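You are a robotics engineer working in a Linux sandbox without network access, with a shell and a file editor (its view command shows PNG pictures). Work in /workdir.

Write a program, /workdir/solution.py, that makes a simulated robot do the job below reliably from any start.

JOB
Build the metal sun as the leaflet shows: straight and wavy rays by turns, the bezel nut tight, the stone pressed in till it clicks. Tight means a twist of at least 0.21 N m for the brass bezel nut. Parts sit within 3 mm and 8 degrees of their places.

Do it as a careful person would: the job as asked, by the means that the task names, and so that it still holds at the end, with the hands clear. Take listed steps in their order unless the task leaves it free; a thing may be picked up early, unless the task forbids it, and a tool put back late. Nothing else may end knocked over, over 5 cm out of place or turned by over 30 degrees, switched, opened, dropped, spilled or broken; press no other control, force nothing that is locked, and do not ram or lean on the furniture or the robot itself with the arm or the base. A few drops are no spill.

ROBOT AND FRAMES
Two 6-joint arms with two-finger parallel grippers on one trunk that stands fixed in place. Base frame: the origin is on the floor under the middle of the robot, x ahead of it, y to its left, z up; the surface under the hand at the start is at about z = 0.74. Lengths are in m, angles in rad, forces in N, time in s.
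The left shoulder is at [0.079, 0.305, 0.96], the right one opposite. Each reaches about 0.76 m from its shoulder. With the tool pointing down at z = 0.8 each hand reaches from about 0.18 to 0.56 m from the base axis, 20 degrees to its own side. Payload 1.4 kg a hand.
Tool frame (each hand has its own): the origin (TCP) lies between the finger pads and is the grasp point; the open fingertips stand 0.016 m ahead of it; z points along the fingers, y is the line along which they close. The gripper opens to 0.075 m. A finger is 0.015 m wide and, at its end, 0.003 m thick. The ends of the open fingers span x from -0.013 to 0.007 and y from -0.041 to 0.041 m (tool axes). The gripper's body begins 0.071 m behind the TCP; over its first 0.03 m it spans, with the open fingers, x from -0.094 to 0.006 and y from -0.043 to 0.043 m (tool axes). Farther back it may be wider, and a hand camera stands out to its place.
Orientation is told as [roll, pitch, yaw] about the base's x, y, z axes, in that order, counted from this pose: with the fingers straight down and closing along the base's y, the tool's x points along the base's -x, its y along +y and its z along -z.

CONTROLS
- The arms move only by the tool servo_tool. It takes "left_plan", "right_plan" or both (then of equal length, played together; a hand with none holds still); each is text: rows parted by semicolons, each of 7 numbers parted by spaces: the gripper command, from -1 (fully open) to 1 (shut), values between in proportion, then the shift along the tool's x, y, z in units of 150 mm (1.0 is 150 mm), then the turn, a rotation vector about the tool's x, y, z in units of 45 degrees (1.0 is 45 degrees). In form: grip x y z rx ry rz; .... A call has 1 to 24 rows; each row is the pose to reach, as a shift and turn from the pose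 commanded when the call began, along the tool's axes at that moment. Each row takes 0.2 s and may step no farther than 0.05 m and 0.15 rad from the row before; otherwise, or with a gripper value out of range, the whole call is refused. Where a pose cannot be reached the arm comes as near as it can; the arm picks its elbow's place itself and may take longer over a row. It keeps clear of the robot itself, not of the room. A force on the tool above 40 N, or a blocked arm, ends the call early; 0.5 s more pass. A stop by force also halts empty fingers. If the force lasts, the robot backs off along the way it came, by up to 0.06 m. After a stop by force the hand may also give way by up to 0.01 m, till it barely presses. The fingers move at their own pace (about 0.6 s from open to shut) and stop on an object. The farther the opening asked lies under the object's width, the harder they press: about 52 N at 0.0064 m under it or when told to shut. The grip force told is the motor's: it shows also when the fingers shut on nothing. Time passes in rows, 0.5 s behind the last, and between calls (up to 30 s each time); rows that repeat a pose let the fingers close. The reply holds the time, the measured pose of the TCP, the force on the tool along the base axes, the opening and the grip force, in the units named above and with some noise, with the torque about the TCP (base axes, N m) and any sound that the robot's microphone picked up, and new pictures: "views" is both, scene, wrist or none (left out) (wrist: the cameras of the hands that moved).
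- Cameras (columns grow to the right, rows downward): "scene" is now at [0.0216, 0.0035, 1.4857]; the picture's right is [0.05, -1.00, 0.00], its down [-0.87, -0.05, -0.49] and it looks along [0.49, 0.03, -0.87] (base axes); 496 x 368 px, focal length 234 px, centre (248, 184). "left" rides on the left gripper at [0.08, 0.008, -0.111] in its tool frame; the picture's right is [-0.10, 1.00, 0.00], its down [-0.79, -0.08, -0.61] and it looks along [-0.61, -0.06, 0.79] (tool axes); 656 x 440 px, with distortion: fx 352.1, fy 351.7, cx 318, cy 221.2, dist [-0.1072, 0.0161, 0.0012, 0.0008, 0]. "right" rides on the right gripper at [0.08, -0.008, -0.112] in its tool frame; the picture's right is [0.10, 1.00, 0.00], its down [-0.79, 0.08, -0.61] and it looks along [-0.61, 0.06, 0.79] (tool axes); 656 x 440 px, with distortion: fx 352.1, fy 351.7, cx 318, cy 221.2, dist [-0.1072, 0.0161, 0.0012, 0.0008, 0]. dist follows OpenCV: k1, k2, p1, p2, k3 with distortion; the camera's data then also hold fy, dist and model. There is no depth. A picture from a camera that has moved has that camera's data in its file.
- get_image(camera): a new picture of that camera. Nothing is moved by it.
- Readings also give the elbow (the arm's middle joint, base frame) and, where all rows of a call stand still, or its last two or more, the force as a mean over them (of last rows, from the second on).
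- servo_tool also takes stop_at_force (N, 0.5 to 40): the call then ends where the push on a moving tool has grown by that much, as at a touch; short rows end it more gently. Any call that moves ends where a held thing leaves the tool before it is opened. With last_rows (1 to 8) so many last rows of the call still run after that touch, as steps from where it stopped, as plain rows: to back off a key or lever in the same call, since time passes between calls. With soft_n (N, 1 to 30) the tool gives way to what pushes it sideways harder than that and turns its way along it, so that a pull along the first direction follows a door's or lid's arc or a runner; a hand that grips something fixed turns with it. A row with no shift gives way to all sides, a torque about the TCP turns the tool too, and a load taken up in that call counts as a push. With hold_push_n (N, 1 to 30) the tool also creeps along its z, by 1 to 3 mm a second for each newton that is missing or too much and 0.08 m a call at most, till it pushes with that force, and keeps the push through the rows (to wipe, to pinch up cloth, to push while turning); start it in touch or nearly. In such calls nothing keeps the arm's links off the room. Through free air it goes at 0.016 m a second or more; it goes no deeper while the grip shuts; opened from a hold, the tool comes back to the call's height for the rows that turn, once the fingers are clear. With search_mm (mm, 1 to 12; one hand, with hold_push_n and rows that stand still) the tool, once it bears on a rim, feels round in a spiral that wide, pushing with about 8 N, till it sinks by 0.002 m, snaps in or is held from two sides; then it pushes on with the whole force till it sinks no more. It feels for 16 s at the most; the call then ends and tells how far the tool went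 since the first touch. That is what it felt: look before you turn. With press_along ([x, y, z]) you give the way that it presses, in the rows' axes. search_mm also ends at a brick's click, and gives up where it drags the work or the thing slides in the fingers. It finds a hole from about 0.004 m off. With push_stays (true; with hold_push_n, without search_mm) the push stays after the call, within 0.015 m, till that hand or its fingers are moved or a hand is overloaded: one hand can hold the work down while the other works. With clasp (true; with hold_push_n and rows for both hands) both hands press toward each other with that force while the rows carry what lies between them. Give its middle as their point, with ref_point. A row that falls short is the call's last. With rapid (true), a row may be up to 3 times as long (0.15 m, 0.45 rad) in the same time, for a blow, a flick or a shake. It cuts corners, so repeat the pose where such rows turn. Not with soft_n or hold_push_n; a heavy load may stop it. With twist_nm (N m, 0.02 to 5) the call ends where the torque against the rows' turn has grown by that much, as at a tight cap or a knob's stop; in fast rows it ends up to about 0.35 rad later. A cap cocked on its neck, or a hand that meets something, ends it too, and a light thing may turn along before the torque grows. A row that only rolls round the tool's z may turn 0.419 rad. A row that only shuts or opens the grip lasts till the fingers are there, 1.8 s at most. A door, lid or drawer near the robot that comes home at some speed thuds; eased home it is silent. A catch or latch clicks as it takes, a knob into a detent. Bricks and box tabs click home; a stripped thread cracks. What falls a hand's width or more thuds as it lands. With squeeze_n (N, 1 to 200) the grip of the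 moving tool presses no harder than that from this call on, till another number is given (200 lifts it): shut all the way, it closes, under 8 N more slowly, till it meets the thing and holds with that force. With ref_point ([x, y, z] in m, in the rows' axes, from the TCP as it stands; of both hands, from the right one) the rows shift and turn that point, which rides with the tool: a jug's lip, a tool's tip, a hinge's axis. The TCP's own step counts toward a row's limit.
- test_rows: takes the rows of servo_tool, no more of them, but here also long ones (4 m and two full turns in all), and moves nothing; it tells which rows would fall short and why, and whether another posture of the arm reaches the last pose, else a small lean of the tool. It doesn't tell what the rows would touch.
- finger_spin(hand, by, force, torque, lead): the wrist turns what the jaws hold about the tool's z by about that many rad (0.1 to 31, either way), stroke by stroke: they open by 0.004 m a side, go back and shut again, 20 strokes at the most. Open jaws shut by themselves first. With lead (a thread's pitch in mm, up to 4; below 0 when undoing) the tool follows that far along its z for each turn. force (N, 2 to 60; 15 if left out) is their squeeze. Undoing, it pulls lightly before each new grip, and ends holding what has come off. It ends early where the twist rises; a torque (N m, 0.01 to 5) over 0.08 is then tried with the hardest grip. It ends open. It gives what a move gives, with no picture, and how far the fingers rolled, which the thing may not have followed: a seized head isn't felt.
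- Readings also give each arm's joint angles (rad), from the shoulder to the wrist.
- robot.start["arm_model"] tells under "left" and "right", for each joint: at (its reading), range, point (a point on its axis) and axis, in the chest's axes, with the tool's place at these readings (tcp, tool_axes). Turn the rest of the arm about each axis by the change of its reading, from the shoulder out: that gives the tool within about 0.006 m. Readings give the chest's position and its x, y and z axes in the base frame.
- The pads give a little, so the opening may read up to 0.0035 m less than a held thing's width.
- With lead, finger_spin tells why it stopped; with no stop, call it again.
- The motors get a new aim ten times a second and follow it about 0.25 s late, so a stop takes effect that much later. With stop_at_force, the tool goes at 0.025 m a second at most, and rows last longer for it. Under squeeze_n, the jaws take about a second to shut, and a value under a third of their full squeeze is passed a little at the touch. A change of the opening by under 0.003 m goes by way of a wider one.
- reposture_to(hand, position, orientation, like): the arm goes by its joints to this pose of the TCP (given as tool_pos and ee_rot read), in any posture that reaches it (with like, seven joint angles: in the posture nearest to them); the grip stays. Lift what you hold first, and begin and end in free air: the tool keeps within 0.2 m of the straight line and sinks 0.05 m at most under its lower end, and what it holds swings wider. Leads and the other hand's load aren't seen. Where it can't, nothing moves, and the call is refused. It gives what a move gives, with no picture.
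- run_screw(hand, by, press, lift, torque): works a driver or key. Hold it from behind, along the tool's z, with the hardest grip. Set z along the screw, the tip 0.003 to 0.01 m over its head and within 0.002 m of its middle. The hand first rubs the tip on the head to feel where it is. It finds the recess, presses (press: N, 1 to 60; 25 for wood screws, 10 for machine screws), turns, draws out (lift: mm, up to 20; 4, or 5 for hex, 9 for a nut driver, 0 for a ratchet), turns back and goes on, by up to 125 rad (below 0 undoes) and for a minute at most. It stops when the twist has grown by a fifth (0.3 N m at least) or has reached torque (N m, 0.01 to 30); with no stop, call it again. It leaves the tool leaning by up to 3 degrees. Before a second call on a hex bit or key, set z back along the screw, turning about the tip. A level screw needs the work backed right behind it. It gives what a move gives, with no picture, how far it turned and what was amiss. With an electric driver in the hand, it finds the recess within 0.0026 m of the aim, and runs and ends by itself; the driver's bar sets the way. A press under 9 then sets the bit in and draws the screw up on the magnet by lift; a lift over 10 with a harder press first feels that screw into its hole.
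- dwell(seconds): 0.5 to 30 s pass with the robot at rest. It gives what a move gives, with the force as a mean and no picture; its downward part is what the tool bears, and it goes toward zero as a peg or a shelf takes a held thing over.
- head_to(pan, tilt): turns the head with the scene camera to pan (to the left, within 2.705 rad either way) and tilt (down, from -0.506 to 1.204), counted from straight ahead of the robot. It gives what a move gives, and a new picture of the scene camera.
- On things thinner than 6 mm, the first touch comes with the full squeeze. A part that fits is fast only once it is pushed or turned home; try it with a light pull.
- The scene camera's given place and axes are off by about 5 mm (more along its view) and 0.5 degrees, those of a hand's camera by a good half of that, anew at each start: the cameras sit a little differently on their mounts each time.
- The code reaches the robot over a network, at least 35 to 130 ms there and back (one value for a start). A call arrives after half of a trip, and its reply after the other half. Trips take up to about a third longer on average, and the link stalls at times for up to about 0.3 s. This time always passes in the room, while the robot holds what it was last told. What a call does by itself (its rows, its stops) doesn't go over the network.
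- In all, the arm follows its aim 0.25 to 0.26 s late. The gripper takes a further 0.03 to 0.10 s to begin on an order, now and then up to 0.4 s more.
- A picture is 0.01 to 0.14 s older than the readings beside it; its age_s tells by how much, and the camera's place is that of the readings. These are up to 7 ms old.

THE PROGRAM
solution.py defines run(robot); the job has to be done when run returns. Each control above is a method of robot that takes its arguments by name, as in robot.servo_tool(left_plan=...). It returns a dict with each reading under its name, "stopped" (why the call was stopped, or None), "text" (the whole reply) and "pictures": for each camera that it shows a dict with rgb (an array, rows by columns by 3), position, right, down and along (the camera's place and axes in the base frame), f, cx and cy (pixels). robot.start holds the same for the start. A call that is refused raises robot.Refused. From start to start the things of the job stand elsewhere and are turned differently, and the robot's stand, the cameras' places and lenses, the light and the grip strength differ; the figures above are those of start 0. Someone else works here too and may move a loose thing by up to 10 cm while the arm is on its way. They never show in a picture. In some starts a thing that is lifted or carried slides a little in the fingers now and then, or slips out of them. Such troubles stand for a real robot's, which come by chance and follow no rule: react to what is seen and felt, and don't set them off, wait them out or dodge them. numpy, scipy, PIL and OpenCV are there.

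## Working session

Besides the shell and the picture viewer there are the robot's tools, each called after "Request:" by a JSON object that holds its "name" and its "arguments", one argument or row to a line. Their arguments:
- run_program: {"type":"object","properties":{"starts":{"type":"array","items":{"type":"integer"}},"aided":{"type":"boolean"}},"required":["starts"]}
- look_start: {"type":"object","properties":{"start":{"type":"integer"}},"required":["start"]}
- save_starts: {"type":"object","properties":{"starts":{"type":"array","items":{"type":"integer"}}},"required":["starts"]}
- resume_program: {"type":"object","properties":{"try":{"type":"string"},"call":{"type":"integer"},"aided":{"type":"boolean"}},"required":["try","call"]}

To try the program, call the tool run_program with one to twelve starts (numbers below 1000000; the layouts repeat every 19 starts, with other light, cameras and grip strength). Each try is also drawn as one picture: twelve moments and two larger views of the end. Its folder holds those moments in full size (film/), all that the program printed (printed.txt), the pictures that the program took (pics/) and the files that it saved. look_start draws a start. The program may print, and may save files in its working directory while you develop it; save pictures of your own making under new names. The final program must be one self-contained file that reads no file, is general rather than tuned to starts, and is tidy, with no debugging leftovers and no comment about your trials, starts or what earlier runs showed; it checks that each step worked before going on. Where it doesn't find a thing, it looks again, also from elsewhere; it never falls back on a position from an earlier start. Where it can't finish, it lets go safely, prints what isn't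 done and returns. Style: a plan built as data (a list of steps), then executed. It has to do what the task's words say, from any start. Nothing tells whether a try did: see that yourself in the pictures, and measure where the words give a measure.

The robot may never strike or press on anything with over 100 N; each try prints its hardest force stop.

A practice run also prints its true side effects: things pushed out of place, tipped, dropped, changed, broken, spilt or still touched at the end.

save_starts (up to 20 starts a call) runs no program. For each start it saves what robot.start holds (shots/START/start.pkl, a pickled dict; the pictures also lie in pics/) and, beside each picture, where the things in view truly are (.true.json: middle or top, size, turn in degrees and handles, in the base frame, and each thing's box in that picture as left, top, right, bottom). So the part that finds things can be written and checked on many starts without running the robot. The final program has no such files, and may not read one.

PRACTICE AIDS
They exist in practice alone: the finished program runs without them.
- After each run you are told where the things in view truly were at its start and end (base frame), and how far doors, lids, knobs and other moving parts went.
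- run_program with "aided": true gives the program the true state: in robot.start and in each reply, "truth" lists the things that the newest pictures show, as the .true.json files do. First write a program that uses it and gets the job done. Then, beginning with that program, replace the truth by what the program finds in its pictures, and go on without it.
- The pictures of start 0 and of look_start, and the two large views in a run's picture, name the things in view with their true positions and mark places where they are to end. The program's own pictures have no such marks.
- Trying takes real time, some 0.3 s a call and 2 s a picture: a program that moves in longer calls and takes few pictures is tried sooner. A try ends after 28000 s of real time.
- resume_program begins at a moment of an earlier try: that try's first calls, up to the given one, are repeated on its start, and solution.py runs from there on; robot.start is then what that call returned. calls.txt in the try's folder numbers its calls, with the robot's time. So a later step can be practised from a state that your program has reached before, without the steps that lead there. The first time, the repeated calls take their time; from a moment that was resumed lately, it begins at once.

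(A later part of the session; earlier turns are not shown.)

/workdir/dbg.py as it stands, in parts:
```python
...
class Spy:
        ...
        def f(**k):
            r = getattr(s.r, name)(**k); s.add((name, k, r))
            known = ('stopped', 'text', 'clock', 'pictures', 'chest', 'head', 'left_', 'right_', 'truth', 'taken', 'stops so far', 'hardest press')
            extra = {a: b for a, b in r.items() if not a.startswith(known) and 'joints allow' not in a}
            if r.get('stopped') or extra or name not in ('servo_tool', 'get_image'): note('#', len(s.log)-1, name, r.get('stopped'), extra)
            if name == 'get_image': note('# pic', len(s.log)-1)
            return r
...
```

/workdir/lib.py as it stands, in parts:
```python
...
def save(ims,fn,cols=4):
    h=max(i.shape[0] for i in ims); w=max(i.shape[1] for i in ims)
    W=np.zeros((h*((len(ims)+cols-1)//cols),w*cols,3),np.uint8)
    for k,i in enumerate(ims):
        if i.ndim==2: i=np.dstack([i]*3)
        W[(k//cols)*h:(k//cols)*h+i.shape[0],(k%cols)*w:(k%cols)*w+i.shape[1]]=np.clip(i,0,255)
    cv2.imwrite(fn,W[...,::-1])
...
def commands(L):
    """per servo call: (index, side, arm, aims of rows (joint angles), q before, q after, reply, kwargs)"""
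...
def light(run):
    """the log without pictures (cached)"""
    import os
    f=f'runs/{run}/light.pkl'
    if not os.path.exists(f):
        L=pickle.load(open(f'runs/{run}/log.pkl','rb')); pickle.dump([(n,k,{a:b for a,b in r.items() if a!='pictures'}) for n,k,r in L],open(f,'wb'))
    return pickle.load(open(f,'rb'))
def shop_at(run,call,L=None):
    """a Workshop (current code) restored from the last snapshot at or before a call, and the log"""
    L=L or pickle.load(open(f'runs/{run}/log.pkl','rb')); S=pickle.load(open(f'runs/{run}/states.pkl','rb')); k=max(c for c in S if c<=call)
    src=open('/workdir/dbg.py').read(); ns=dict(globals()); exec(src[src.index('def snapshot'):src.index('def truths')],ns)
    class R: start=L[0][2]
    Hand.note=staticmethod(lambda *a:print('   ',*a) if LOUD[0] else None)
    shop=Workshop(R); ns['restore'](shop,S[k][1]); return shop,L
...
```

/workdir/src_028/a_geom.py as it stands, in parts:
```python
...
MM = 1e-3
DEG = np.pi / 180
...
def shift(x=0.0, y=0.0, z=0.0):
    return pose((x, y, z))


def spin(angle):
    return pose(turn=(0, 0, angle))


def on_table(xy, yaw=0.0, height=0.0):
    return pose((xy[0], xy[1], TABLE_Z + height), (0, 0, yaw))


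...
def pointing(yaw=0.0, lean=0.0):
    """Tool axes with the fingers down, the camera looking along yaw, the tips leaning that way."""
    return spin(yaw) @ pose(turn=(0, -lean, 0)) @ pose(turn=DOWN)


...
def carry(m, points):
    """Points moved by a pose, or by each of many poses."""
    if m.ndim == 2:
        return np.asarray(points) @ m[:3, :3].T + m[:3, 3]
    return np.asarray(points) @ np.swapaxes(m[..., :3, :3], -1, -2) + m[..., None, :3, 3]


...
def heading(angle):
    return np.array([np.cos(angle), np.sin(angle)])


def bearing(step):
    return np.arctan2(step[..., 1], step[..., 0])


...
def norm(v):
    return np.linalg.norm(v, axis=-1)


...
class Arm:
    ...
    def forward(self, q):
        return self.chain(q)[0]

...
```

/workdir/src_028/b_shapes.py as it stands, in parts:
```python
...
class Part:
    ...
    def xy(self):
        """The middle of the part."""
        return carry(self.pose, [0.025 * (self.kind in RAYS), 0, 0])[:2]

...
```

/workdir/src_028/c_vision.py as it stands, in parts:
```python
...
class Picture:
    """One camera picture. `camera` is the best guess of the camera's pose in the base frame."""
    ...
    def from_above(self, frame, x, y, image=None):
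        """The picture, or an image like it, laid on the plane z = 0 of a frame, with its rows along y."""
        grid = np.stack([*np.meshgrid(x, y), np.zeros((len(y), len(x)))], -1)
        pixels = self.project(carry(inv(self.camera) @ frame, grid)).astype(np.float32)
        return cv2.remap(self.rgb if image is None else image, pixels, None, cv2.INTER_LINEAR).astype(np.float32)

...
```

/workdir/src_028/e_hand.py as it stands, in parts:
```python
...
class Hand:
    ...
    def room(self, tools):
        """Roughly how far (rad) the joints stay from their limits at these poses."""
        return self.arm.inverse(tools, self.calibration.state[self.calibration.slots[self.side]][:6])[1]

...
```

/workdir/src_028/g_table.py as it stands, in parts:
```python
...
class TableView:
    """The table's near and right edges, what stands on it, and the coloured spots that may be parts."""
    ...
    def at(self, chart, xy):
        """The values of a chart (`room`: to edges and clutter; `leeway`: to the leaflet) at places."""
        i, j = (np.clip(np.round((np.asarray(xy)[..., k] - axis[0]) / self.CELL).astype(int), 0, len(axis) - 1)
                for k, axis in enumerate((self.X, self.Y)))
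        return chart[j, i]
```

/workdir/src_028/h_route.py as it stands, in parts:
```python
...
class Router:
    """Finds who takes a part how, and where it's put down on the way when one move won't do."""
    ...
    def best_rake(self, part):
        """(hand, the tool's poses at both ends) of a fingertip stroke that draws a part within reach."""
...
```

Request:
{"name": "run_program", "arguments": {
  "starts": [104,111,105],
  "aided": true
}}

```text
start 104: the program ran to its end; ended at 1643 s after 844 calls; force stops 0; side effects: none; picture: runs/030_start104/film.png
truly, at the start (base frame, m): sun hub middle [0.564, -0.085, 0.754], turned 171.0 degrees; straight brass ray middle [0.418, 0.264, 0.745], turned 50.0 degrees; wavy copper ray middle [0.555, -0.222, 0.745], turned 103.0 degrees; straight brass ray middle [0.471, -0.033, 0.745], turned 93.0 degrees; wavy copper ray middle [0.341, 0.062, 0.745], turned 73.0 degrees; straight brass ray middle [0.612, 0.207, 0.745], turned -124.0 degrees; wavy copper ray middle [0.442, -0.149, 0.745], turned -2.0 degrees; straight brass ray middle [0.669, -0.074, 0.745], turned -63.0 degrees; wavy copper ray middle [0.519, 0.118, 0.745], turned -52.0 degrees; straight brass ray middle [0.4, -0.023, 0.745], turned 106.0 degrees; wavy copper ray middle [0.498, -0.23, 0.745], turned -90.0 degrees; copper face plate middle [0.604, 0.415, 0.747], turned 134.0 degrees; brass bezel nut middle [0.374, -0.209, 0.748], turned -133.0 degrees; polish tin middle [0.47, 0.675, 0.748], turned -98.0 degrees
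truly, at the end (base frame, m): sun hub middle [0.445, -0.39, 0.754], turned 150.0 degrees; straight brass ray middle [0.521, -0.382, 0.745], turned 7.0 degrees; wavy copper ray middle [0.376, -0.399, 0.745], turned -172.0 degrees; straight brass ray middle [0.39, -0.441, 0.745], turned -136.0 degrees; wavy copper ray middle [0.506, -0.424, 0.745], turned -28.0 degrees; straight brass ray middle [0.476, -0.458, 0.745], turned -64.0 degrees; wavy copper ray middle [0.432, -0.459, 0.745], turned -100.0 degrees; straight brass ray middle [0.379, -0.354, 0.745], turned 152.0 degrees; wavy copper ray middle [0.497, -0.342, 0.745], turned 43.0 degrees; straight brass ray middle [0.461, -0.316, 0.745], turned 79.0 degrees; wavy copper ray middle [0.415, -0.326, 0.745], turned 115.0 degrees; copper face plate middle [0.445, -0.39, 0.755], turned 176.0 degrees; brass bezel nut middle [0.445, -0.39, 0.769], turned 119.0 degrees; turquoise centre stone middle [0.445, -0.39, 0.781], turned -53.0 degrees; polish tin middle [0.47, 0.675, 0.748], turned -98.0 degrees
The sun is built: the nut is tightened with 0.36 N m, and the stone has clicked.

start 111: the program ran to its end; ended at 1540 s after 772 calls; force stops 0; side effects: none; picture: runs/030_start111/film.png
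truly, at the start (base frame, m): sun hub middle [0.525, 0.133, 0.754], turned 24.0 degrees; straight brass ray middle [0.305, 0.363, 0.745], turned 62.0 degrees; wavy copper ray middle [0.508, 0.016, 0.745], turned -109.0 degrees; straight brass ray middle [0.343, -0.106, 0.745], turned -88.0 degrees; wavy copper ray middle [0.342, 0.241, 0.745], turned -13.0 degrees; straight brass ray middle [0.475, 0.277, 0.745], turned 112.0 degrees; wavy copper ray middle [0.307, 0.02, 0.745], turned 80.0 degrees; straight brass ray middle [0.529, -0.241, 0.745], turned 30.0 degrees; wavy copper ray middle [0.562, 0.313, 0.745], turned -136.0 degrees; straight brass ray middle [0.381, 0.349, 0.745], turned 60.0 degrees; wavy copper ray middle [0.457, -0.107, 0.745], turned -66.0 degrees; copper face plate middle [0.353, 0.49, 0.747], turned -15.0 degrees; brass bezel nut middle [0.386, -0.379, 0.748], turned 9.0 degrees; turquoise centre stone middle [0.345, -0.209, 0.748], turned -79.0 degrees; polish tin middle [0.37, 0.775, 0.748], turned -98.0 degrees
truly, at the end (base frame, m): sun hub middle [0.369, 0.179, 0.754], turned -6.0 degrees; straight brass ray middle [0.338, 0.109, 0.745], turned -113.0 degrees; wavy copper ray middle [0.385, 0.109, 0.745], turned -77.0 degrees; straight brass ray middle [0.426, 0.128, 0.745], turned -41.0 degrees; wavy copper ray middle [0.309, 0.142, 0.745], turned -148.0 degrees; straight brass ray middle [0.352, 0.252, 0.745], turned 104.0 degrees; wavy copper ray middle [0.316, 0.224, 0.745], turned 140.0 degrees; straight brass ray middle [0.434, 0.217, 0.745], turned 31.0 degrees; wavy copper ray middle [0.396, 0.244, 0.745], turned 68.0 degrees; straight brass ray middle [0.293, 0.186, 0.745], turned 175.0 degrees; wavy copper ray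 middle [0.439, 0.173, 0.745], turned -5.0 degrees; copper face plate middle [0.369, 0.179, 0.755], turned 159.0 degrees; brass bezel nut middle [0.369, 0.179, 0.769], turned 34.0 degrees; turquoise centre stone middle [0.369, 0.179, 0.781], turned 3.0 degrees
truly, parts that move: teal mailer lid flap turns from 90 (shut) to 0 (open) degrees: -0 at the start, -0 to -0 on the way, -0 at the end
The sun is built: the nut is tightened with 0.35 N m, and the stone has clicked.

start 105: the program ran to its end; ended at 1646 s after 843 calls; force stops 0; side effects: none; picture: runs/030_start105/film.png
truly, at the start (base frame, m): sun hub middle [0.597, 0.027, 0.754], turned 102.0 degrees; straight brass ray middle [0.362, 0.295, 0.745], turned 52.0 degrees; wavy copper ray middle [0.587, -0.155, 0.745], turned -75.0 degrees; straight brass ray middle [0.432, -0.201, 0.745], turned -97.0 degrees; wavy copper ray middle [0.486, 0.117, 0.745], turned 22.0 degrees; straight brass ray middle [0.611, 0.242, 0.745], turned 57.0 degrees; wavy copper ray middle [0.347, -0.065, 0.745], turned 138.0 degrees; straight brass ray middle [0.606, -0.268, 0.745], turned 138.0 degrees; wavy copper ray middle [0.609, 0.148, 0.745], turned 140.0 degrees; straight brass ray middle [0.463, 0.278, 0.745], turned -1.0 degrees; wavy copper ray middle [0.513, -0.117, 0.745], turned -70.0 degrees; copper face plate middle [0.59, 0.469, 0.747], turned 53.0 degrees; brass bezel nut middle [0.491, -0.326, 0.748], turned 50.0 degrees; turquoise centre stone middle [0.494, -0.237, 0.748], turned -89.0 degrees; polish tin middle [0.47, 0.725, 0.748], turned -98.0 degrees
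truly, at the end (base frame, m): sun hub middle [0.41, -0.377, 0.754], turned 5.0 degrees; straight brass ray middle [0.354, -0.427, 0.745], turned -138.0 degrees; wavy copper ray middle [0.381, -0.313, 0.745], turned 114.0 degrees; straight brass ray middle [0.441, -0.447, 0.745], turned -65.0 degrees; wavy copper ray middle [0.341, -0.385, 0.745], turned -175.0 degrees; straight brass ray middle [0.427, -0.303, 0.745], turned 78.0 degrees; wavy copper ray middle [0.463, -0.33, 0.745], turned 42.0 degrees; straight brass ray middle [0.486, -0.37, 0.745], turned 6.0 degrees; wavy copper ray middle [0.396, -0.446, 0.745], turned -102.0 degrees; straight brass ray middle [0.346, -0.339, 0.745], turned 149.0 degrees; wavy copper ray middle [0.471, -0.412, 0.745], turned -29.0 degrees; copper face plate middle [0.409, -0.377, 0.755], turned -52.0 degrees; brass bezel nut middle [0.41, -0.377, 0.769], turned -170.0 degrees; turquoise centre stone middle [0.41, -0.377, 0.781], turned 95.0 degrees
truly, parts that move: teal mailer lid flap turns from 90 (shut) to 0 (open) degrees: -0 at the start, -0 to -0 on the way, -0 at the end
The sun is built: the nut is tightened with 0.34 N m, and the stone has clicked.
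```

```bash
cd /workdir && cp final_028.py solution.py && md5sum solution.py runs/029_start104/solution.py
cat runs/029_start104/pics/083_scene.json; echo; cat runs/029_start104/pics/094_right.json; echo; sed -n '55,130p' runs/029_start111/calls.txt | tr '\n' ';'; echo; ls runs/029_start111/pics | grep png | head -50 | tr '\n' ' '
```

```text
88844de98a9bdff2d8847c1bcb1f73cc  solution.py
88844de98a9bdff2d8847c1bcb1f73cc  runs/029_start104/solution.py
{"position": [0.0223, -0.0001, 1.4863], "right": [-0.0016, -1.0, 0.0], "down": [-0.8674, 0.0013, -0.4976], "along": [0.4976, -0.0008, -0.8674], "f": 219.0, "cx": 248.0, "cy": 184.0, "age_s": 0.014}
{"position": [0.4983, -0.1973, 0.8954], "right": [-0.3764, 0.9242, -0.0642], "down": [0.3998, 0.2246, 0.8887], "along": [0.8358, 0.3087, -0.454], "f": 352.1, "cx": 318.0, "cy": 221.2, "fy": 351.7, "dist": [-0.1072, 0.0161, 0.0012, 0.0008, 0], "model": "radial", "age_s": 0.025}
55 127.7 s get_image;56 130.9 s servo_tool;57 132.2 s servo_tool;58 133.5 s servo_tool;59 138.7 s servo_tool;60 140.6 s servo_tool;61 141.5 s servo_tool;62 146.3 s servo_tool;63 147.2 s reposture_to;64 148.2 s head_to;65 154.4 s servo_tool;66 156.6 s servo_tool;67 157.7 s dwell;68 157.8 s get_image;69 161.1 s servo_tool;70 163.5 s servo_tool;71 164.9 s servo_tool;72 166.3 s servo_tool;73 172.1 s servo_tool;74 173.5 s servo_tool;75 175.1 s servo_tool;76 176.5 s servo_tool;77 178.1 s servo_tool;78 179.2 s dwell;79 179.2 s get_image;80 181.6 s servo_tool;81 182.7 s dwell;82 183.0 s get_image;83 188.0 s servo_tool;84 189.1 s dwell;85 189.2 s get_image;86 192.8 s servo_tool;87 193.9 s dwell;88 194.0 s get_image;89 199.1 s servo_tool;90 199.9 s reposture_to;91 201.0 s head_to;92 204.1 s servo_tool;93 205.2 s dwell;94 205.3 s get_image;95 207.9 s servo_tool;96 209.3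 s servo_tool;97 210.7 s servo_tool;98 216.3 s servo_tool;99 218.3 s servo_tool;100 219.4 s dwell;101 219.5 s get_image;102 222.1 s servo_tool;103 224.6 s servo_tool;104 227.0 s servo_tool;105 229.4 s servo_tool;106 230.5 s dwell;107 230.6 s get_image;108 233.2 s servo_tool;109 235.0 s servo_tool;110 236.6 s servo_tool;111 240.4 s servo_tool;112 241.6 s dwell;113 241.6 s get_image;114 245.9 s servo_tool;115 247.0 s dwell;116 247.1 s get_image;117 252.7 s servo_tool;118 254.3 s servo_tool;119 255.1 s reposture_to;120 256.2 s head_to;121 259.1 s servo_tool;122 260.2 s dwell;123 260.3 s get_image;124 263.4 s servo_tool;125 264.8 s servo_tool;126 266.2 s servo_tool;127 270.2 s servo_tool;128 271.3 s dwell;129 271.4 s get_image;130 274.2 s servo_tool;
000_left.png 000_right.png 000_scene.png 006_scene.png 010_right.png 014_right.png 018_right.png 022_right.png 026_right.png 033_left.png 037_left.png 041_left.png 045_left.png 049_left.png 053_left.png 057_left.png 060_left.png 064_left.png 072_right.png 083_scene.png 088_left.png 101_left.png 104_left.png 108_left.png 111_left.png 115_scene.png 118_left.png 126_left.png 133_left.png 140_left.png 143_left.png 148_scene.png 151_left.png 158_left.png 166_left.png 170_left.png 177_left.png 180_left.png 184_scene.png 188_left.png 198_left.png 206_left.png 210_left.png 217_left.png 220_left.png 224_scene.png 228_left.png 235_left.png 243_left.png 250_left.png 
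```

View /workdir/runs/029_start111/film.png

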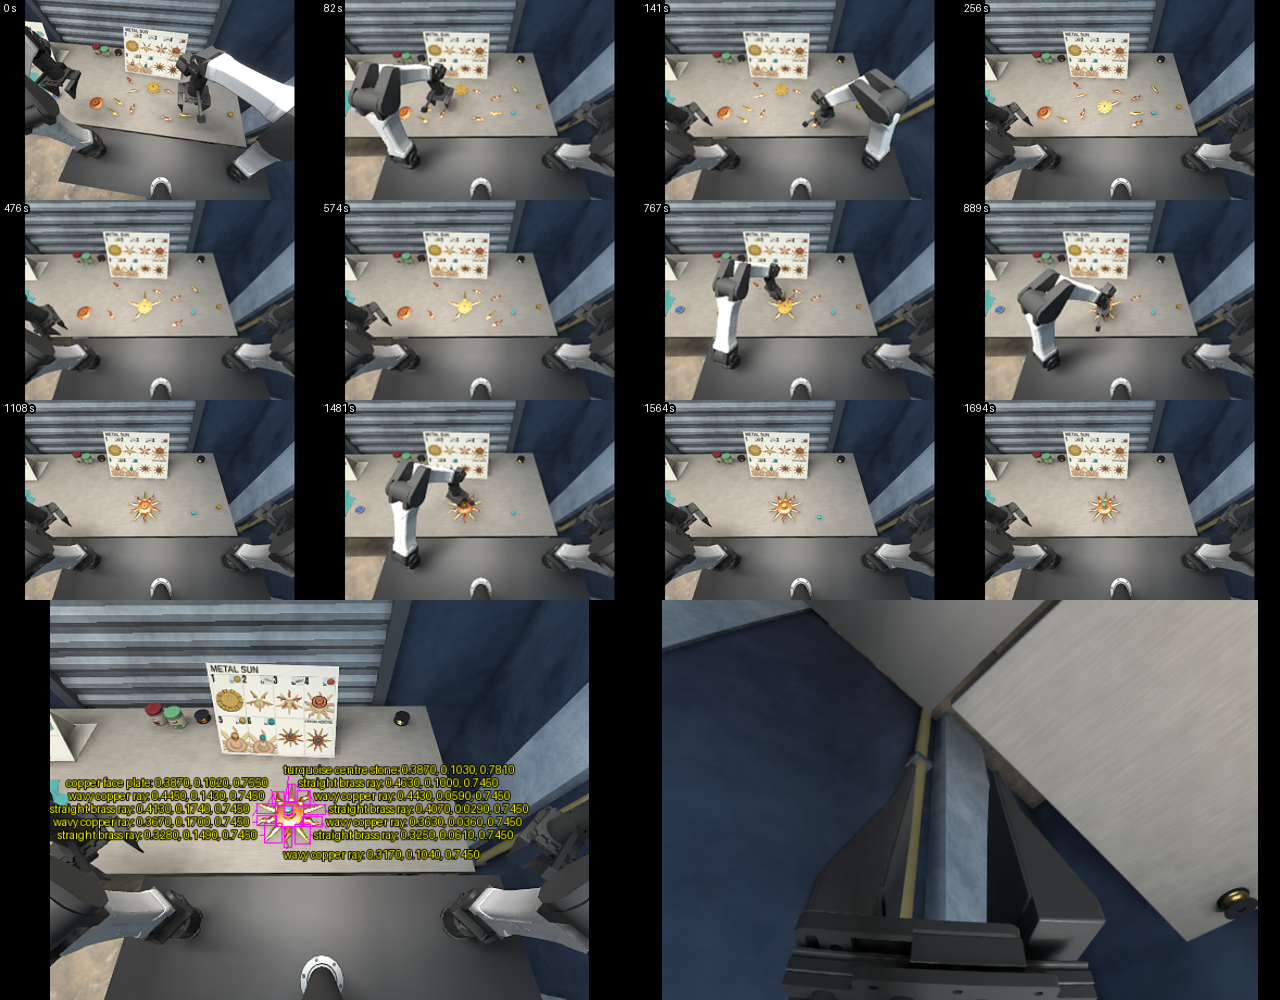

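```bash
cd /workdir && cat > solution.py <<'EOF'
def run(robot):
    s = robot.start
    print(s["text"][:1500])
    print(robot.get_image(camera="right").get("truth"))
    robot.get_image(camera="scene")
EOF
```

```text
(no output)
```

Request:
{"name": "resume_program", "arguments": {
  "try": "029_start111",
  "call": 60,
  "aided": true
}}

```text
start 111: the program ran to its end; ended at 141 s after 2 calls; force stops 0; side effects: sun ray5 is still touched; picture: runs/031_start111/film.png
truly, at the start (base frame, m): sun hub middle [0.525, 0.133, 0.754], turned 24.0 degrees; straight brass ray middle [0.305, 0.363, 0.745], turned 62.0 degrees; wavy copper ray middle [0.508, 0.016, 0.745], turned -109.0 degrees; straight brass ray middle [0.343, -0.106, 0.745], turned -88.0 degrees; wavy copper ray middle [0.342, 0.241, 0.745], turned -13.0 degrees; straight brass ray middle [0.475, 0.277, 0.745], turned 112.0 degrees; wavy copper ray middle [0.307, 0.02, 0.745], turned 80.0 degrees; straight brass ray middle [0.529, -0.241, 0.745], turned 30.0 degrees; wavy copper ray middle [0.562, 0.313, 0.745], turned -136.0 degrees; straight brass ray middle [0.381, 0.349, 0.745], turned 60.0 degrees; wavy copper ray middle [0.457, -0.107, 0.745], turned -66.0 degrees; copper face plate middle [0.353, 0.49, 0.747], turned -15.0 degrees; brass bezel nut middle [0.386, -0.379, 0.748], turned 9.0 degrees; turquoise centre stone middle [0.345, -0.209, 0.748], turned -79.0 degrees; polish tin middle [0.37, 0.775, 0.748], turned -98.0 degrees
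truly, at the end (base frame, m): sun hub middle [0.525, 0.133, 0.754], turned 24.0 degrees; straight brass ray middle [0.305, 0.363, 0.745], turned 62.0 degrees; wavy copper ray middle [0.508, 0.016, 0.745], turned -109.0 degrees; straight brass ray middle [0.343, -0.106, 0.745], turned -88.0 degrees; wavy copper ray middle [0.342, 0.241, 0.745], turned -13.0 degrees; straight brass ray middle [0.475, 0.277, 0.745], turned 112.0 degrees; wavy copper ray middle [0.278, -0.103, 0.746], turned -63.0 degrees; straight brass ray middle [0.529, -0.241, 0.745], turned 30.0 degrees; wavy copper ray middle [0.562, 0.313, 0.745], turned -136.0 degrees; straight brass ray middle [0.381, 0.349, 0.745], turned 60.0 degrees; wavy copper ray middle [0.457, -0.107, 0.745], turned -66.0 degrees; copper face plate middle [0.353, 0.49, 0.747], turned -15.0 degrees; brass bezel nut middle [0.386, -0.379, 0.748], turned 9.0 degrees; turquoise centre stone middle [0.345, -0.209, 0.748], turned -79.0 degrees; polish tin middle [0.37, 0.775, 0.748], turned -98.0 degrees
truly, parts that move: teal mailer lid flap turns from 90 (shut) to 0 (open) degrees: -0 at the start, -0 to -0 on the way, -0 at the end
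angles: [0.63, 0.424, 0.0, 2.299, 0.386, 1.557, 1.719]
right_elbow: [0.1639, -0.224, 1.2009]
right joints allow a turn about the tool's z of: [0.175, -4.014]
chest position: [-0.0001, 0.0001, 0.96]
chest axes: [[1.0, 0.0, 0.0001], [0.0, 1.0, 0.0], [-0.0001, 0.0, 1.0]]
head pan, tilt: [0.0, 1.051]
[{'name': 'sun hub', 'centre': [0.525, 0.133, 0.754], 'size': [0.092, 0.092, 0.029], 'yaw': 24.0, 'tilt': 0, 'foot_top_z': [0.74, 0.769]}, {'name': 'straight brass ray', 'centre': [0.305, 0.363, 0.745], 'size': [0.087, 0.018, 0.01], 'yaw': 62.0, 'tilt': 0, 'foot_top_z': [0.74, 0.751]}, {'name': 'wavy copper ray', 'centre': [0.508, 0.016, 0.745], 'size': [0.077, 0.023, 0.01], 'yaw': -109.0, 'tilt': 0, 'foot_top_z': [0.74, 0.75]}, {'name': 'straight brass ray', 'centre': [0.343, -0.106, 0.745], 'size': [0.087, 0.018, 0.01], 'yaw': -88.0, 'tilt': 0, 'foot_top_z': [0.74, 0.751]}, {'name': 'wavy copper ray', 'centre': [0.342, 0.241, 0.745], 'size': [0.077, 0.023, 0.01], 'yaw': -13.0, 'tilt': 0, 'foot_top_z': [0.74, 0.75]}, {'name': 'straight brass ray', 'centre': [0.475, 0.277, 0.745], 'size': [0.087, 0.018, 0.01], 'yaw': 112.0, 'tilt': 0, 'foot_top_z': [0.74, 0.751]}, {'name': 'wavy copper ray', 'centre': [0.278, -0.103, 0.746], 'size': [0.077, 0.023, 0.01], 'yaw': -63.0, 'tilt': 2, 'foot_top_z': [0.739, 0.752]}, {'name': 'straight brass ray', 'centre': [0.529, -0.241, 0.745], 'size': [0.087, 0.018, 0.01], 'yaw': 30.0, 'tilt': 0, 'foot_top_z': [0.74, 0.751]}, {'name': 'wavy copper ray', 'centre': [0.562, 0.313, 0.745], 'size': [0.077, 0.023, 0.01], 'yaw': -136.0, 'tilt': 0, 'foot_top_z': [0.74, 0.75]}, {'name': 'straight brass ray', 'centre': [0.381, 0.349, 0.745], 'size': [0.087, 0.018, 0.01], 'yaw': 60.0, 'tilt': 0, 'foot_top_z': [0.74, 0.751]}, {'name': 'wavy copper ray', 'centre':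 [0.457, -0.107, 0.745], 'size': [0.077, 0.023, 0.01], 'yaw': -66.0, 'tilt': 0, 'foot_top_z': [0.74, 0.75]}, {'name': 'copper face plate', 'centre': [0.353, 0.49, 0.747], 'size': [0.09, 0.09, 0.014], 'yaw': -15.0, 'tilt': 0, 'foot_top_z': [0.74, 0.753]}, {'name': 'brass bezel nut', 'centre': [0.386, -0.379, 0.748], 'size': [0.032, 0.032, 0.016], 'yaw': 9.0, 'tilt': 0, 'foot_top_z': [0.74, 0.756]}, {'name': 'turquoise centre stone', 'centre': [0.345, -0.209, 0.748], 'size': [0.026, 0.026, 0.015], 'yaw': -79.0, 'tilt': 0, 'foot_top_z': [0.74, 0.755]}, {'name': 'polish tin', 'centre': [0.37, 0.775, 0.748], 'size': [0.052, 0.052, 0.017], 'yaw': -98.0, 'tilt': 0, 'foot_top_z': [0.74, 0.757]}]
```

Request:
{"name": "resume_program", "arguments": {
  "try": "029_start111",
  "call": 61,
  "aided": true
}}

```text
start 111: the program ran to its end; ended at 142 s after 2 calls; force stops 1, the hardest at 40 N; side effects: none; picture: runs/032_start111/film.png
truly, at the start (base frame, m): sun hub middle [0.525, 0.133, 0.754], turned 24.0 degrees; straight brass ray middle [0.305, 0.363, 0.745], turned 62.0 degrees; wavy copper ray middle [0.508, 0.016, 0.745], turned -109.0 degrees; straight brass ray middle [0.343, -0.106, 0.745], turned -88.0 degrees; wavy copper ray middle [0.342, 0.241, 0.745], turned -13.0 degrees; straight brass ray middle [0.475, 0.277, 0.745], turned 112.0 degrees; wavy copper ray middle [0.307, 0.02, 0.745], turned 80.0 degrees; straight brass ray middle [0.529, -0.241, 0.745], turned 30.0 degrees; wavy copper ray middle [0.562, 0.313, 0.745], turned -136.0 degrees; straight brass ray middle [0.381, 0.349, 0.745], turned 60.0 degrees; wavy copper ray middle [0.457, -0.107, 0.745], turned -66.0 degrees; copper face plate middle [0.353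, 0.49, 0.747], turned -15.0 degrees; brass bezel nut middle [0.386, -0.379, 0.748], turned 9.0 degrees; turquoise centre stone middle [0.345, -0.209, 0.748], turned -79.0 degrees; polish tin middle [0.37, 0.775, 0.748], turned -98.0 degrees
truly, at the end (base frame, m): sun hub middle [0.525, 0.133, 0.754], turned 24.0 degrees; straight brass ray middle [0.305, 0.363, 0.745], turned 62.0 degrees; wavy copper ray middle [0.508, 0.016, 0.745], turned -109.0 degrees; straight brass ray middle [0.343, -0.106, 0.745], turned -88.0 degrees; wavy copper ray middle [0.342, 0.241, 0.745], turned -13.0 degrees; straight brass ray middle [0.475, 0.277, 0.745], turned 112.0 degrees; wavy copper ray middle [0.278, -0.103, 0.745], turned -63.0 degrees; straight brass ray middle [0.529, -0.241, 0.745], turned 30.0 degrees; wavy copper ray middle [0.562, 0.313, 0.745], turned -136.0 degrees; straight brass ray middle [0.381, 0.349, 0.745], turned 60.0 degrees; wavy copper ray middle [0.457, -0.107, 0.745], turned -66.0 degrees; copper face plate middle [0.353, 0.49, 0.747], turned -15.0 degrees; brass bezel nut middle [0.386, -0.379, 0.748], turned 9.0 degrees; turquoise centre stone middle [0.345, -0.209, 0.748], turned -79.0 degrees; polish tin middle [0.37, 0.775, 0.748], turned -98.0 degrees
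1, 0.96]
chest axes: [[1.0, 0.0, 0.0], [0.0, 1.0, 0.0], [0.0, 0.0, 1.0]]
head pan, tilt: [0.0, 1.051]
stops so far: 1, the hardest at 40 N
stopped in row 1 (right hand): the force on the tool passed its limit at 40 N (the readings are from after the stop); the commanded pose is now the measured one
[{'name': 'sun hub', 'centre': [0.525, 0.133, 0.754], 'size': [0.092, 0.092, 0.029], 'yaw': 24.0, 'tilt': 0, 'foot_top_z': [0.74, 0.769]}, {'name': 'straight brass ray', 'centre': [0.305, 0.363, 0.745], 'size': [0.087, 0.018, 0.01], 'yaw': 62.0, 'tilt': 0, 'foot_top_z': [0.74, 0.751]}, {'name': 'wavy copper ray', 'centre': [0.508, 0.016, 0.745], 'size': [0.077, 0.023, 0.01], 'yaw': -109.0, 'tilt': 0, 'foot_top_z': [0.74, 0.75]}, {'name': 'straight brass ray', 'centre': [0.343, -0.106, 0.745], 'size': [0.087, 0.018, 0.01], 'yaw': -88.0, 'tilt': 0, 'foot_top_z': [0.74, 0.751]}, {'name': 'wavy copper ray', 'centre': [0.342, 0.241, 0.745], 'size': [0.077, 0.023, 0.01], 'yaw': -13.0, 'tilt': 0, 'foot_top_z': [0.74, 0.75]}, {'name': 'straight brass ray', 'centre': [0.475, 0.277, 0.745], 'size': [0.087, 0.018, 0.01], 'yaw': 112.0, 'tilt': 0, 'foot_top_z': [0.74, 0.751]}, {'name': 'wavy copper ray', 'centre': [0.278, -0.103, 0.745], 'size': [0.077, 0.023, 0.01], 'yaw': -63.0, 'tilt': 0, 'foot_top_z': [0.74, 0.75]}, {'name': 'straight brass ray', 'centre': [0.529, -0.241, 0.745], 'size': [0.087, 0.018, 0.01], 'yaw': 30.0, 'tilt': 0, 'foot_top_z': [0.74, 0.751]}, {'name': 'wavy copper ray', 'centre': [0.562, 0.313, 0.745], 'size': [0.077, 0.023, 0.01], 'yaw': -136.0, 'tilt': 0, 'foot_top_z': [0.74, 0.75]}, {'name': 'straight brass ray', 'centre': [0.381, 0.349, 0.745], 'size': [0.087, 0.018, 0.01], 'yaw': 60.0, 'tilt': 0, 'foot_top_z': [0.74, 0.751]}, {'name': 'wavy copper ray', 'centre':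 [0.457, -0.107, 0.745], 'size': [0.077, 0.023, 0.01], 'yaw': -66.0, 'tilt': 0, 'foot_top_z': [0.74, 0.75]}, {'name': 'copper face plate', 'centre': [0.353, 0.49, 0.747], 'size': [0.09, 0.09, 0.014], 'yaw': -15.0, 'tilt': 0, 'foot_top_z': [0.74, 0.753]}, {'name': 'brass bezel nut', 'centre': [0.386, -0.379, 0.748], 'size': [0.032, 0.032, 0.016], 'yaw': 9.0, 'tilt': 0, 'foot_top_z': [0.74, 0.756]}, {'name': 'turquoise centre stone', 'centre': [0.345, -0.209, 0.748], 'size': [0.026, 0.026, 0.015], 'yaw': -79.0, 'tilt': 0, 'foot_top_z': [0.74, 0.755]}, {'name': 'polish tin', 'centre': [0.37, 0.775, 0.748], 'size': [0.052, 0.052, 0.017], 'yaw': -98.0, 'tilt': 0, 'foot_top_z': [0.74, 0.757]}]
```

```bash
cd /workdir && cp final_028.py solution.py; ls -d runs/03*; ls runs/031*/pics runs/032*/pics | tail -30 | tr '\n' ' '
```

```text
runs/030_start104
runs/030_start105
runs/030_start111
runs/031_start111
runs/032_start111
runs/031_start111/pics: 081_right.json 081_right.png 082_scene.json 082_scene.png  runs/032_start111/pics: 082_right.json 082_right.png 083_scene.json 083_scene.png 
```

```bash
cd /workdir && grep -h "^right\|^clock" runs/031_start111/printed.txt | cut -c1-200; echo; grep -h "^right\|^clock" runs/032_start111/printed.txt | cut -c1-200; cat > t40.py <<'EOF'
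from lib import *
import sys
# force readings at the end of each call, by what the call was: largest ones
out=[]
for d in sorted(glob.glob('runs/027_start*')+glob.glob('runs/030_start*')+glob.glob('runs/028_start*')):
    L=light(d[5:])
    for i,s,arm,aims,q0,q,r,k in commands(L):
        F=np.array(r[s+'_force']); T=arm.forward(q)
        out.append((norm(F),d[5:],i,s[0],len(aims),F.round(0),(T[:3,3]*1e3).round(),round(norm(T[:2,3]-arm.base),2),round(r[s+'_gripper_width'],4),((arm.forward(aims[-1])-T)[:3,3]*1e3).round(1)))
out.sort(key=lambda o:-o[0])
print(len(out),[sum(o[0]>t for o in out) for t in (15,20,25,30,35)])
for o in out[:30]: print(round(o[0]),*o[1:])
EOF
timeout 500 ./py t40.py
```

```text
clock: 140.6
right_tool_pos: [0.2733, -0.0875, 0.7617]
right_ee_rot: [0.031, 0.019, -1.087]
right_force: [-1.5, -3.6, 9.1]
right_moment: [0.0, 0.06, 0.07]
right_gripper_width: 0.0192
right_gripper_force: 58.5
right_joint angles: [0.63, 0.424, 0.0, 2.299, 0.386, 1.557, 1.719]
right_elbow: [0.1639, -0.224, 1.2009]
right joints allow a turn about the tool's z of: [0.175, -4.014]

clock: 141.5
right_tool_pos: [0.2747, -0.0868, 0.7611]
right_ee_rot: [0.038, 0.019, -1.086]
right_force: [0.3, -0.2, 2.9]
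right_mean force: [0.17, -2.92, 9.01]
right_moment: [0.0, -0.04, -0.02]
right_gripper_width: 0.0301
right_gripper_force: 0.1
right_joint angles: [0.63, 0.428, 0.0, 2.3, 0.374, 1.557, 1.717]
right_elbow: [0.1639, -0.224, 1.2001]
right joints allow a turn about the tool's z of: [0.175, -4.014]
8838 [np.int64(12), np.int64(0), np.int64(0), np.int64(0), np.int64(0)]
16 027_start43 750 r 4 [ 2. -0. 16.] [ 423. -320.  781.] 0.36 0.0308 [-28.6   5.4 -28.3]
16 028_start38 739 r 4 [ 1.  3. 16.] [400. -60. 780.] 0.42 0.0305 [-27.9 -16.2 -35.6]
16 027_start52 835 l 4 [ 4.  1. 15.] [504. 299. 780.] 0.44 0.0299 [-32.5   2.7 -39.4]
16 027_start52 838 l 4 [ 4.  1. 15.] [504. 299. 780.] 0.44 0.0299 [-33.2   1.7 -39.4]
15 028_start38 746 r 4 [ 2.  3. 15.] [400. -62. 780.] 0.41 0.0305 [-27.7 -18.  -34.6]
15 030_start111 671 l 4 [ 2.  1. 15.] [369. 177. 781.] 0.33 0.0301 [-22.9  13.8 -24.3]
15 030_start105 758 r 4 [ 2.  1. 15.] [ 411. -377.  777.] 0.36 0.0304 [-24.4   9.1 -26.6]
15 027_start44 834 l 4 [ 4. -1. 15.] [487. 109. 783.] 0.47 0.031 [-28.9  16.8 -44.2]
15 028_start38 748 r 4 [ 2.  3. 15.] [399. -63. 780.] 0.41 0.0305 [-27.6 -18.3 -35. ]
15 028_start38 745 r 4 [ 2.  4. 15.] [400. -61. 780.] 0.42 0.0305 [-28.2 -18.  -35. ]
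15 027_start45 739 r 4 [ 3.  1. 15.] [ 485. -309.  779.] 0.43 0.0304 [-31.7   2.8 -36.2]
15 027_start38 933 r 4 [ 3.  2. 14.] [400. -58. 780.] 0.42 0.0307 [-27.3 -16.9 -35.2]
15 027_start44 833 l 4 [ 4. -1. 14.] [487. 109. 783.] 0.47 0.031 [-28.2  17.4 -44.2]
15 027_start40 739 l 4 [ 2.  1. 15.] [392. 388. 776.] 0.34 0.0303 [-25.3  -2.3 -24.9]
15 027_start38 935 r 4 [ 2.  3. 14.] [400. -58. 780.] 0.42 0.0307 [-27.4 -17.6 -35. ]
15 027_start45 736 r 4 [ 4.  1. 14.] [ 485. -309.  780.] 0.43 0.0304 [-31.2   4.1 -36.3]
15 030_start105 760 r 4 [ 3.  2. 14.] [ 411. -377.  777.] 0.36 0.0304 [-24.8   9.  -26.7]
15 027_start56 825 r 4 [ 3.  1. 14.] [ 448. -397.  778.] 0.4 0.0302 [-25.5  10.1 -32.3]
15 030_start104 758 r 4 [ 3.  1. 14.] [ 442. -390.  781.] 0.39 0.0309 [-23.6  10.7 -32. ]
15 027_start40 737 l 4 [ 1.  0. 15.] [392. 388. 776.] 0.34 0.0303 [-22.1   0.  -24.4]
15 027_start41 827 l 4 [ 3.  0. 14.] [452. 191. 780.] 0.41 0.0303 [-27.3  11.5 -33.9]
15 030_start104 763 r 4 [ 2. -1. 14.] [ 442. -391.  782.] 0.39 0.0309 [-24.8  10.7 -31.8]
15 027_start45 737 r 4 [ 2.  2. 14.] [ 485. -309.  779.] 0.43 0.0304 [-31.5   2.6 -36.2]
15 027_start44 840 l 4 [ 4. -1. 14.] [487. 108. 784.] 0.47 0.031 [-30.4  16.1 -43.8]
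15 030_start104 764 r 4 [ 3.  1. 14.] [ 442. -391.  781.] 0.39 0.0309 [-25.2  10.3 -31.2]
15 027_start41 825 l 4 [ 3.  1. 14.] [453. 190. 781.] 0.41 0.0303 [-23.9  14.1 -33.2]
15 027_start45 745 r 4 [ 4.  2. 14.] [ 484. -311.  779.] 0.42 0.0304 [-32.3   1.8 -35.6]
15 027_start41 834 l 4 [ 4.  0. 14.] [452. 191. 780.] 0.41 0.0303 [-29.2  10.2 -33.5]
15 027_start39 802 r 4 [ 2.  1. 14.] [ 496. -323.  780.] 0.44 0.0308 [-29.7   4.7 -38.5]
15 028_start38 740 r 4 [ 1.  3. 14.] [400. -60. 780.] 0.42 0.0305 [-28.2 -16.1 -35.1]
```

```bash
cd /workdir && cat > t41.py <<'EOF'
from lib import *
import json
def pic(run,name):
    d=json.load(open(f'runs/{run}/pics/{name}.json')); d['rgb']=cv2.imread(f'runs/{run}/pics/{name}.png')[...,::-1]; return Picture(d)
if __name__=='__main__':
    print(sorted(f.split('/')[-1][:-4] for f in glob.glob('runs/029_start105/pics/*.png'))[:75])
    ims=[pic('029_start104',n).rgb for n in ('022_right','094_right','098_right','105_right')]
    save(ims,'v/a.png',2)
EOF
./py t41.py
```

```text
['000_left', '000_right', '000_scene', '006_scene', '010_right', '014_right', '018_right', '022_right', '026_right', '030_right', '034_right', '042_left', '046_left', '050_left', '054_left', '058_left', '062_left', '068_right', '072_right', '076_right', '080_right', '083_right', '087_right', '095_left', '098_left', '1006_right', '1015_right', '1024_right', '102_left', '1032_right', '1057_right', '105_left', '1061_right', '1064_scene', '1068_right', '1075_right', '1079_right', '1082_right', '1085_right', '1091_right', '1094_right', '1097_scene', '109_left', '1100_right', '1111_scene', '1114_right', '1117_right', '112_left', '118_right', '122_right', '128_left', '131_left', '137_right', '140_right', '144_right', '147_right', '151_right', '154_right', '158_right',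 '161_right', '165_right', '168_right', '172_right', '175_right', '181_left', '184_left', '187_left', '191_left', '194_left', '197_left', '201_left', '204_left', '207_left', '211_left', '214_left']
```

View /workdir/v/a.png

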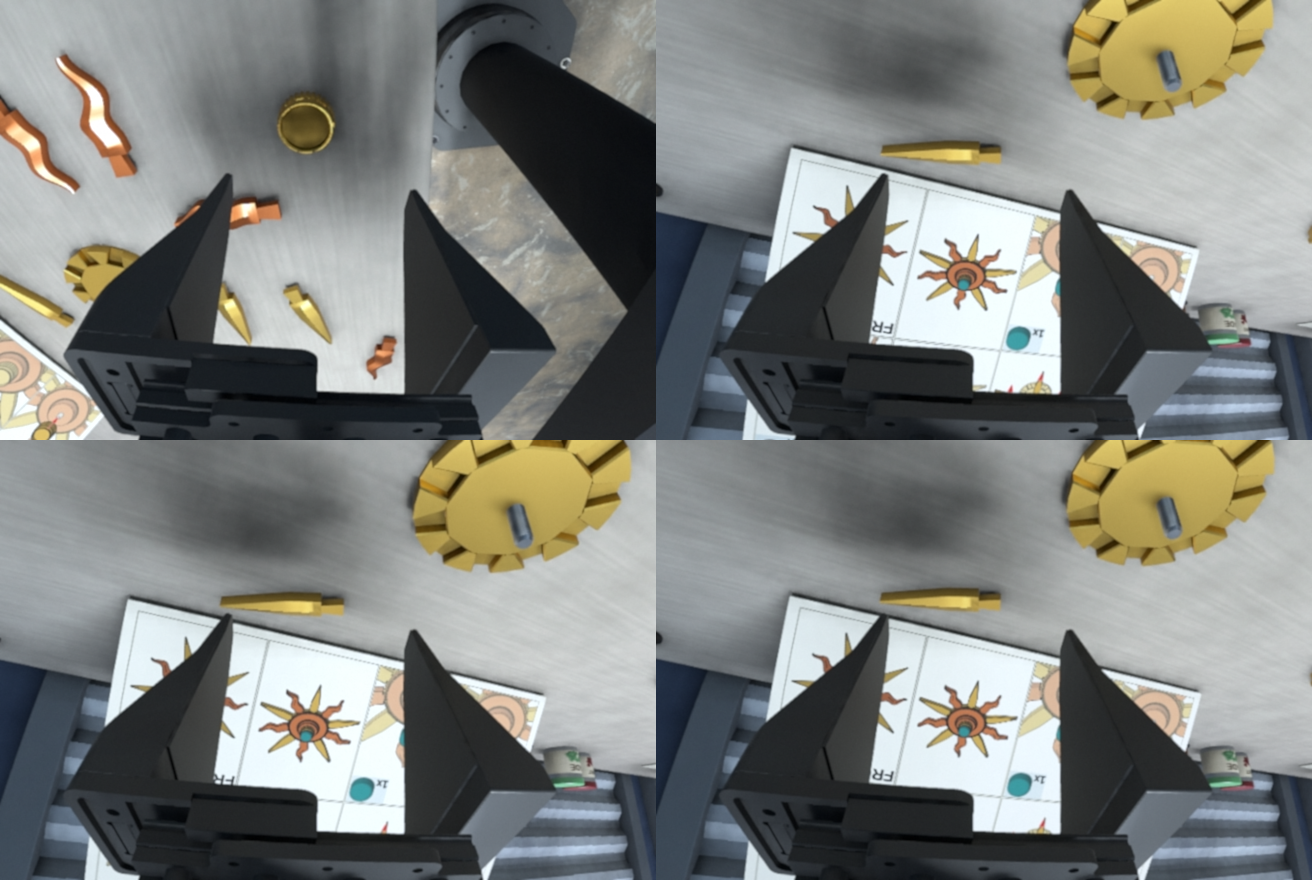

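```bash
cd /workdir && cat > t42.py <<'EOF'
from t41 import *
LOUD[0]=False
L=light('030_start104'); S=pickle.load(open('runs/030_start104/states.pkl','rb')); k=sorted(S)[1]
shop,_=shop_at('030_start104',k,L); print('offset',shop.offset)
T=[('hub',.564,-.085,171),('straight',.418,.264,50),('wavy',.555,-.222,103),('straight',.471,-.033,93),('wavy',.341,.062,73),('straight',.612,.207,-124),('wavy',.442,-.149,-2),('straight',.7,-.151,-64),('wavy',.519,.118,-52),('straight',.4,-.023,106),('wavy',.498,-.23,-90),('plate',.604,.415,134),('nut',.374,-.209,0),('stone',.529,-.366,0)]
def mk(k,x,y,yaw):
    off={'straight':(.0282,0),'wavy':(.0232,.0015)}.get(k,(0,0)); return Part(k,on_table((x,y),yaw*DEG)@shift(-off[0],-off[1]))
parts=[mk(*t) for t in T]; ray=parts[7]
if __name__=='__main__':
  ims=[]
  for name in '006_scene','083_scene','102_scene':
    p=pic('029_start104',name); view=TableView(p,shop.offset)
    print(name,[(s.xy.round(3),round(s.size,3)) for s in view.spots if s.xy[0]>.62],'leeway along ray',view.at(view.leeway,carry(ray.pose,[[x,0,0] for x in (-.015,0,.02,.04,.07)])).round(3))
    im=p.from_above(on_table(-shop.offset),view.X,view.Y); im[(view.leeway<=0)&(view.leeway>-.004)]=(255,0,255)
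    for s in view.spots:
        for x,y in s.points[::3]: im[int(round((y-view.Y[0])/.003)),int(round((x-view.X[0])/.003))]=(0,255,0)
    ims.append(cv2.resize(im[130:330,130:],None,fx=3.4,fy=3.4,interpolation=cv2.INTER_NEAREST))
    R=Router(shop.hands,view,[q for q in parts if q is not ray])
    try: h,a,b=R.best_rake(ray); print('  rake',h.side,a[:3,3],b[:3,3])
    except Failure as e: print('  ',e)
  save(ims,'v/a.png',3)
  h=shop.hands[1]
  for x in (-0.006, 0.004, 0.019,0.042):
    for back in .012,.018,.022:
      touch=carry(ray.pose,[x,0,0])[:2]; outward=bearing(touch-h.arm.base); tip=on_table(touch+back*heading(outward),height=-.001)
      tools=np.array([tip@pointing(outward,t*DEG)@spin(r*DEG)@shift(-6*MM,0,-16*MM) for t in (30,38,45,50,55) for r in (-60,60)])
      print(x,back,round(norm(tip[:2,3]-h.arm.base),3),np.minimum(h.room(tools),h.room(shift(z=.04)@tools)).round(2),R.room(h,tools).round(2))
EOF
./py t42.py
```

```text
offset [0.013 0.   ]
006_scene [(array([ 0.67, -0.07]), np.float64(0.047))] leeway along ray [ 0.027  0.024  0.016  0.009 -0.001]
  rake right [ 0.688 -0.101  0.752] [ 0.613 -0.192  0.752]
083_scene [(array([ 0.691, -0.134]), np.float64(0.048))] leeway along ray [0.03  0.025 0.018 0.012 0.003]
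  rake right [ 0.692 -0.107  0.752] [ 0.593 -0.171  0.752]
102_scene [(array([ 0.691, -0.134]), np.float64(0.048))] leeway along ray [0.03  0.025 0.018 0.012 0.003]
  rake right [ 0.692 -0.107  0.752] [ 0.593 -0.171  0.752]
-0.006 0.012 0.662 [-0.49 -0.49  0.16  0.16  0.65  0.65  0.85  0.85  0.86  0.86] [-0.49 -0.49  0.16  0.16  0.65  0.65  0.85  0.    0.86  0.  ]
-0.006 0.018 0.668 [-0.61 -0.61  0.05  0.05  0.54  0.54  0.82  0.82  0.84  0.84] [-0.61  0.    0.05  0.    0.54  0.    0.82  0.    0.84  0.  ]
-0.006 0.022 0.672 [-0.69 -0.69 -0.03 -0.03  0.46  0.47  0.75  0.75  0.83  0.83] [0. 0. 0. 0. 0. 0. 0. 0. 0. 0.]
0.004 0.012 0.664 [-0.52 -0.52  0.13  0.13  0.61  0.61  0.84  0.84  0.86  0.86] [-0.52 -0.52  0.13  0.13  0.61  0.61  0.84  0.    0.86  0.  ]
0.004 0.018 0.67 [-0.65 -0.64  0.01  0.01  0.5   0.51  0.79  0.79  0.83  0.83] [0. 0. 0. 0. 0. 0. 0. 0. 0. 0.]
0.004 0.022 0.674 [-0.73 -0.73 -0.07 -0.06  0.43  0.43  0.72  0.72  0.82  0.82] [0. 0. 0. 0. 0. 0. 0. 0. 0. 0.]
0.019 0.012 0.667 [-0.58 -0.58  0.07  0.07  0.56  0.56  0.83  0.83  0.85  0.85] [0. 0. 0. 0. 0. 0. 0. 0. 0. 0.]
0.019 0.018 0.673 [-0.71 -0.7  -0.05 -0.05  0.45  0.45  0.74  0.74  0.82  0.82] [0. 0. 0. 0. 0. 0. 0. 0. 0. 0.]
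0.019 0.022 0.677 [-0.79 -0.79 -0.12 -0.12  0.38  0.38  0.66  0.67  0.81  0.81] [0. 0. 0. 0. 0. 0. 0. 0. 0. 0.]
0.042 0.012 0.672 [-0.69 -0.69 -0.03 -0.03  0.46  0.47  0.75  0.75  0.83  0.83] [0. 0. 0. 0. 0. 0. 0. 0. 0. 0.]
0.042 0.018 0.678 [-0.81 -0.81 -0.15 -0.15  0.35  0.35  0.64  0.64  0.8   0.8 ] [0. 0. 0. 0. 0. 0. 0. 0. 0. 0.]
0.042 0.022 0.682 [-0.9  -0.89 -0.23 -0.22  0.28  0.28  0.57  0.57  0.78  0.78] [0. 0. 0. 0. 0. 0. 0. 0. 0. 0.]
```

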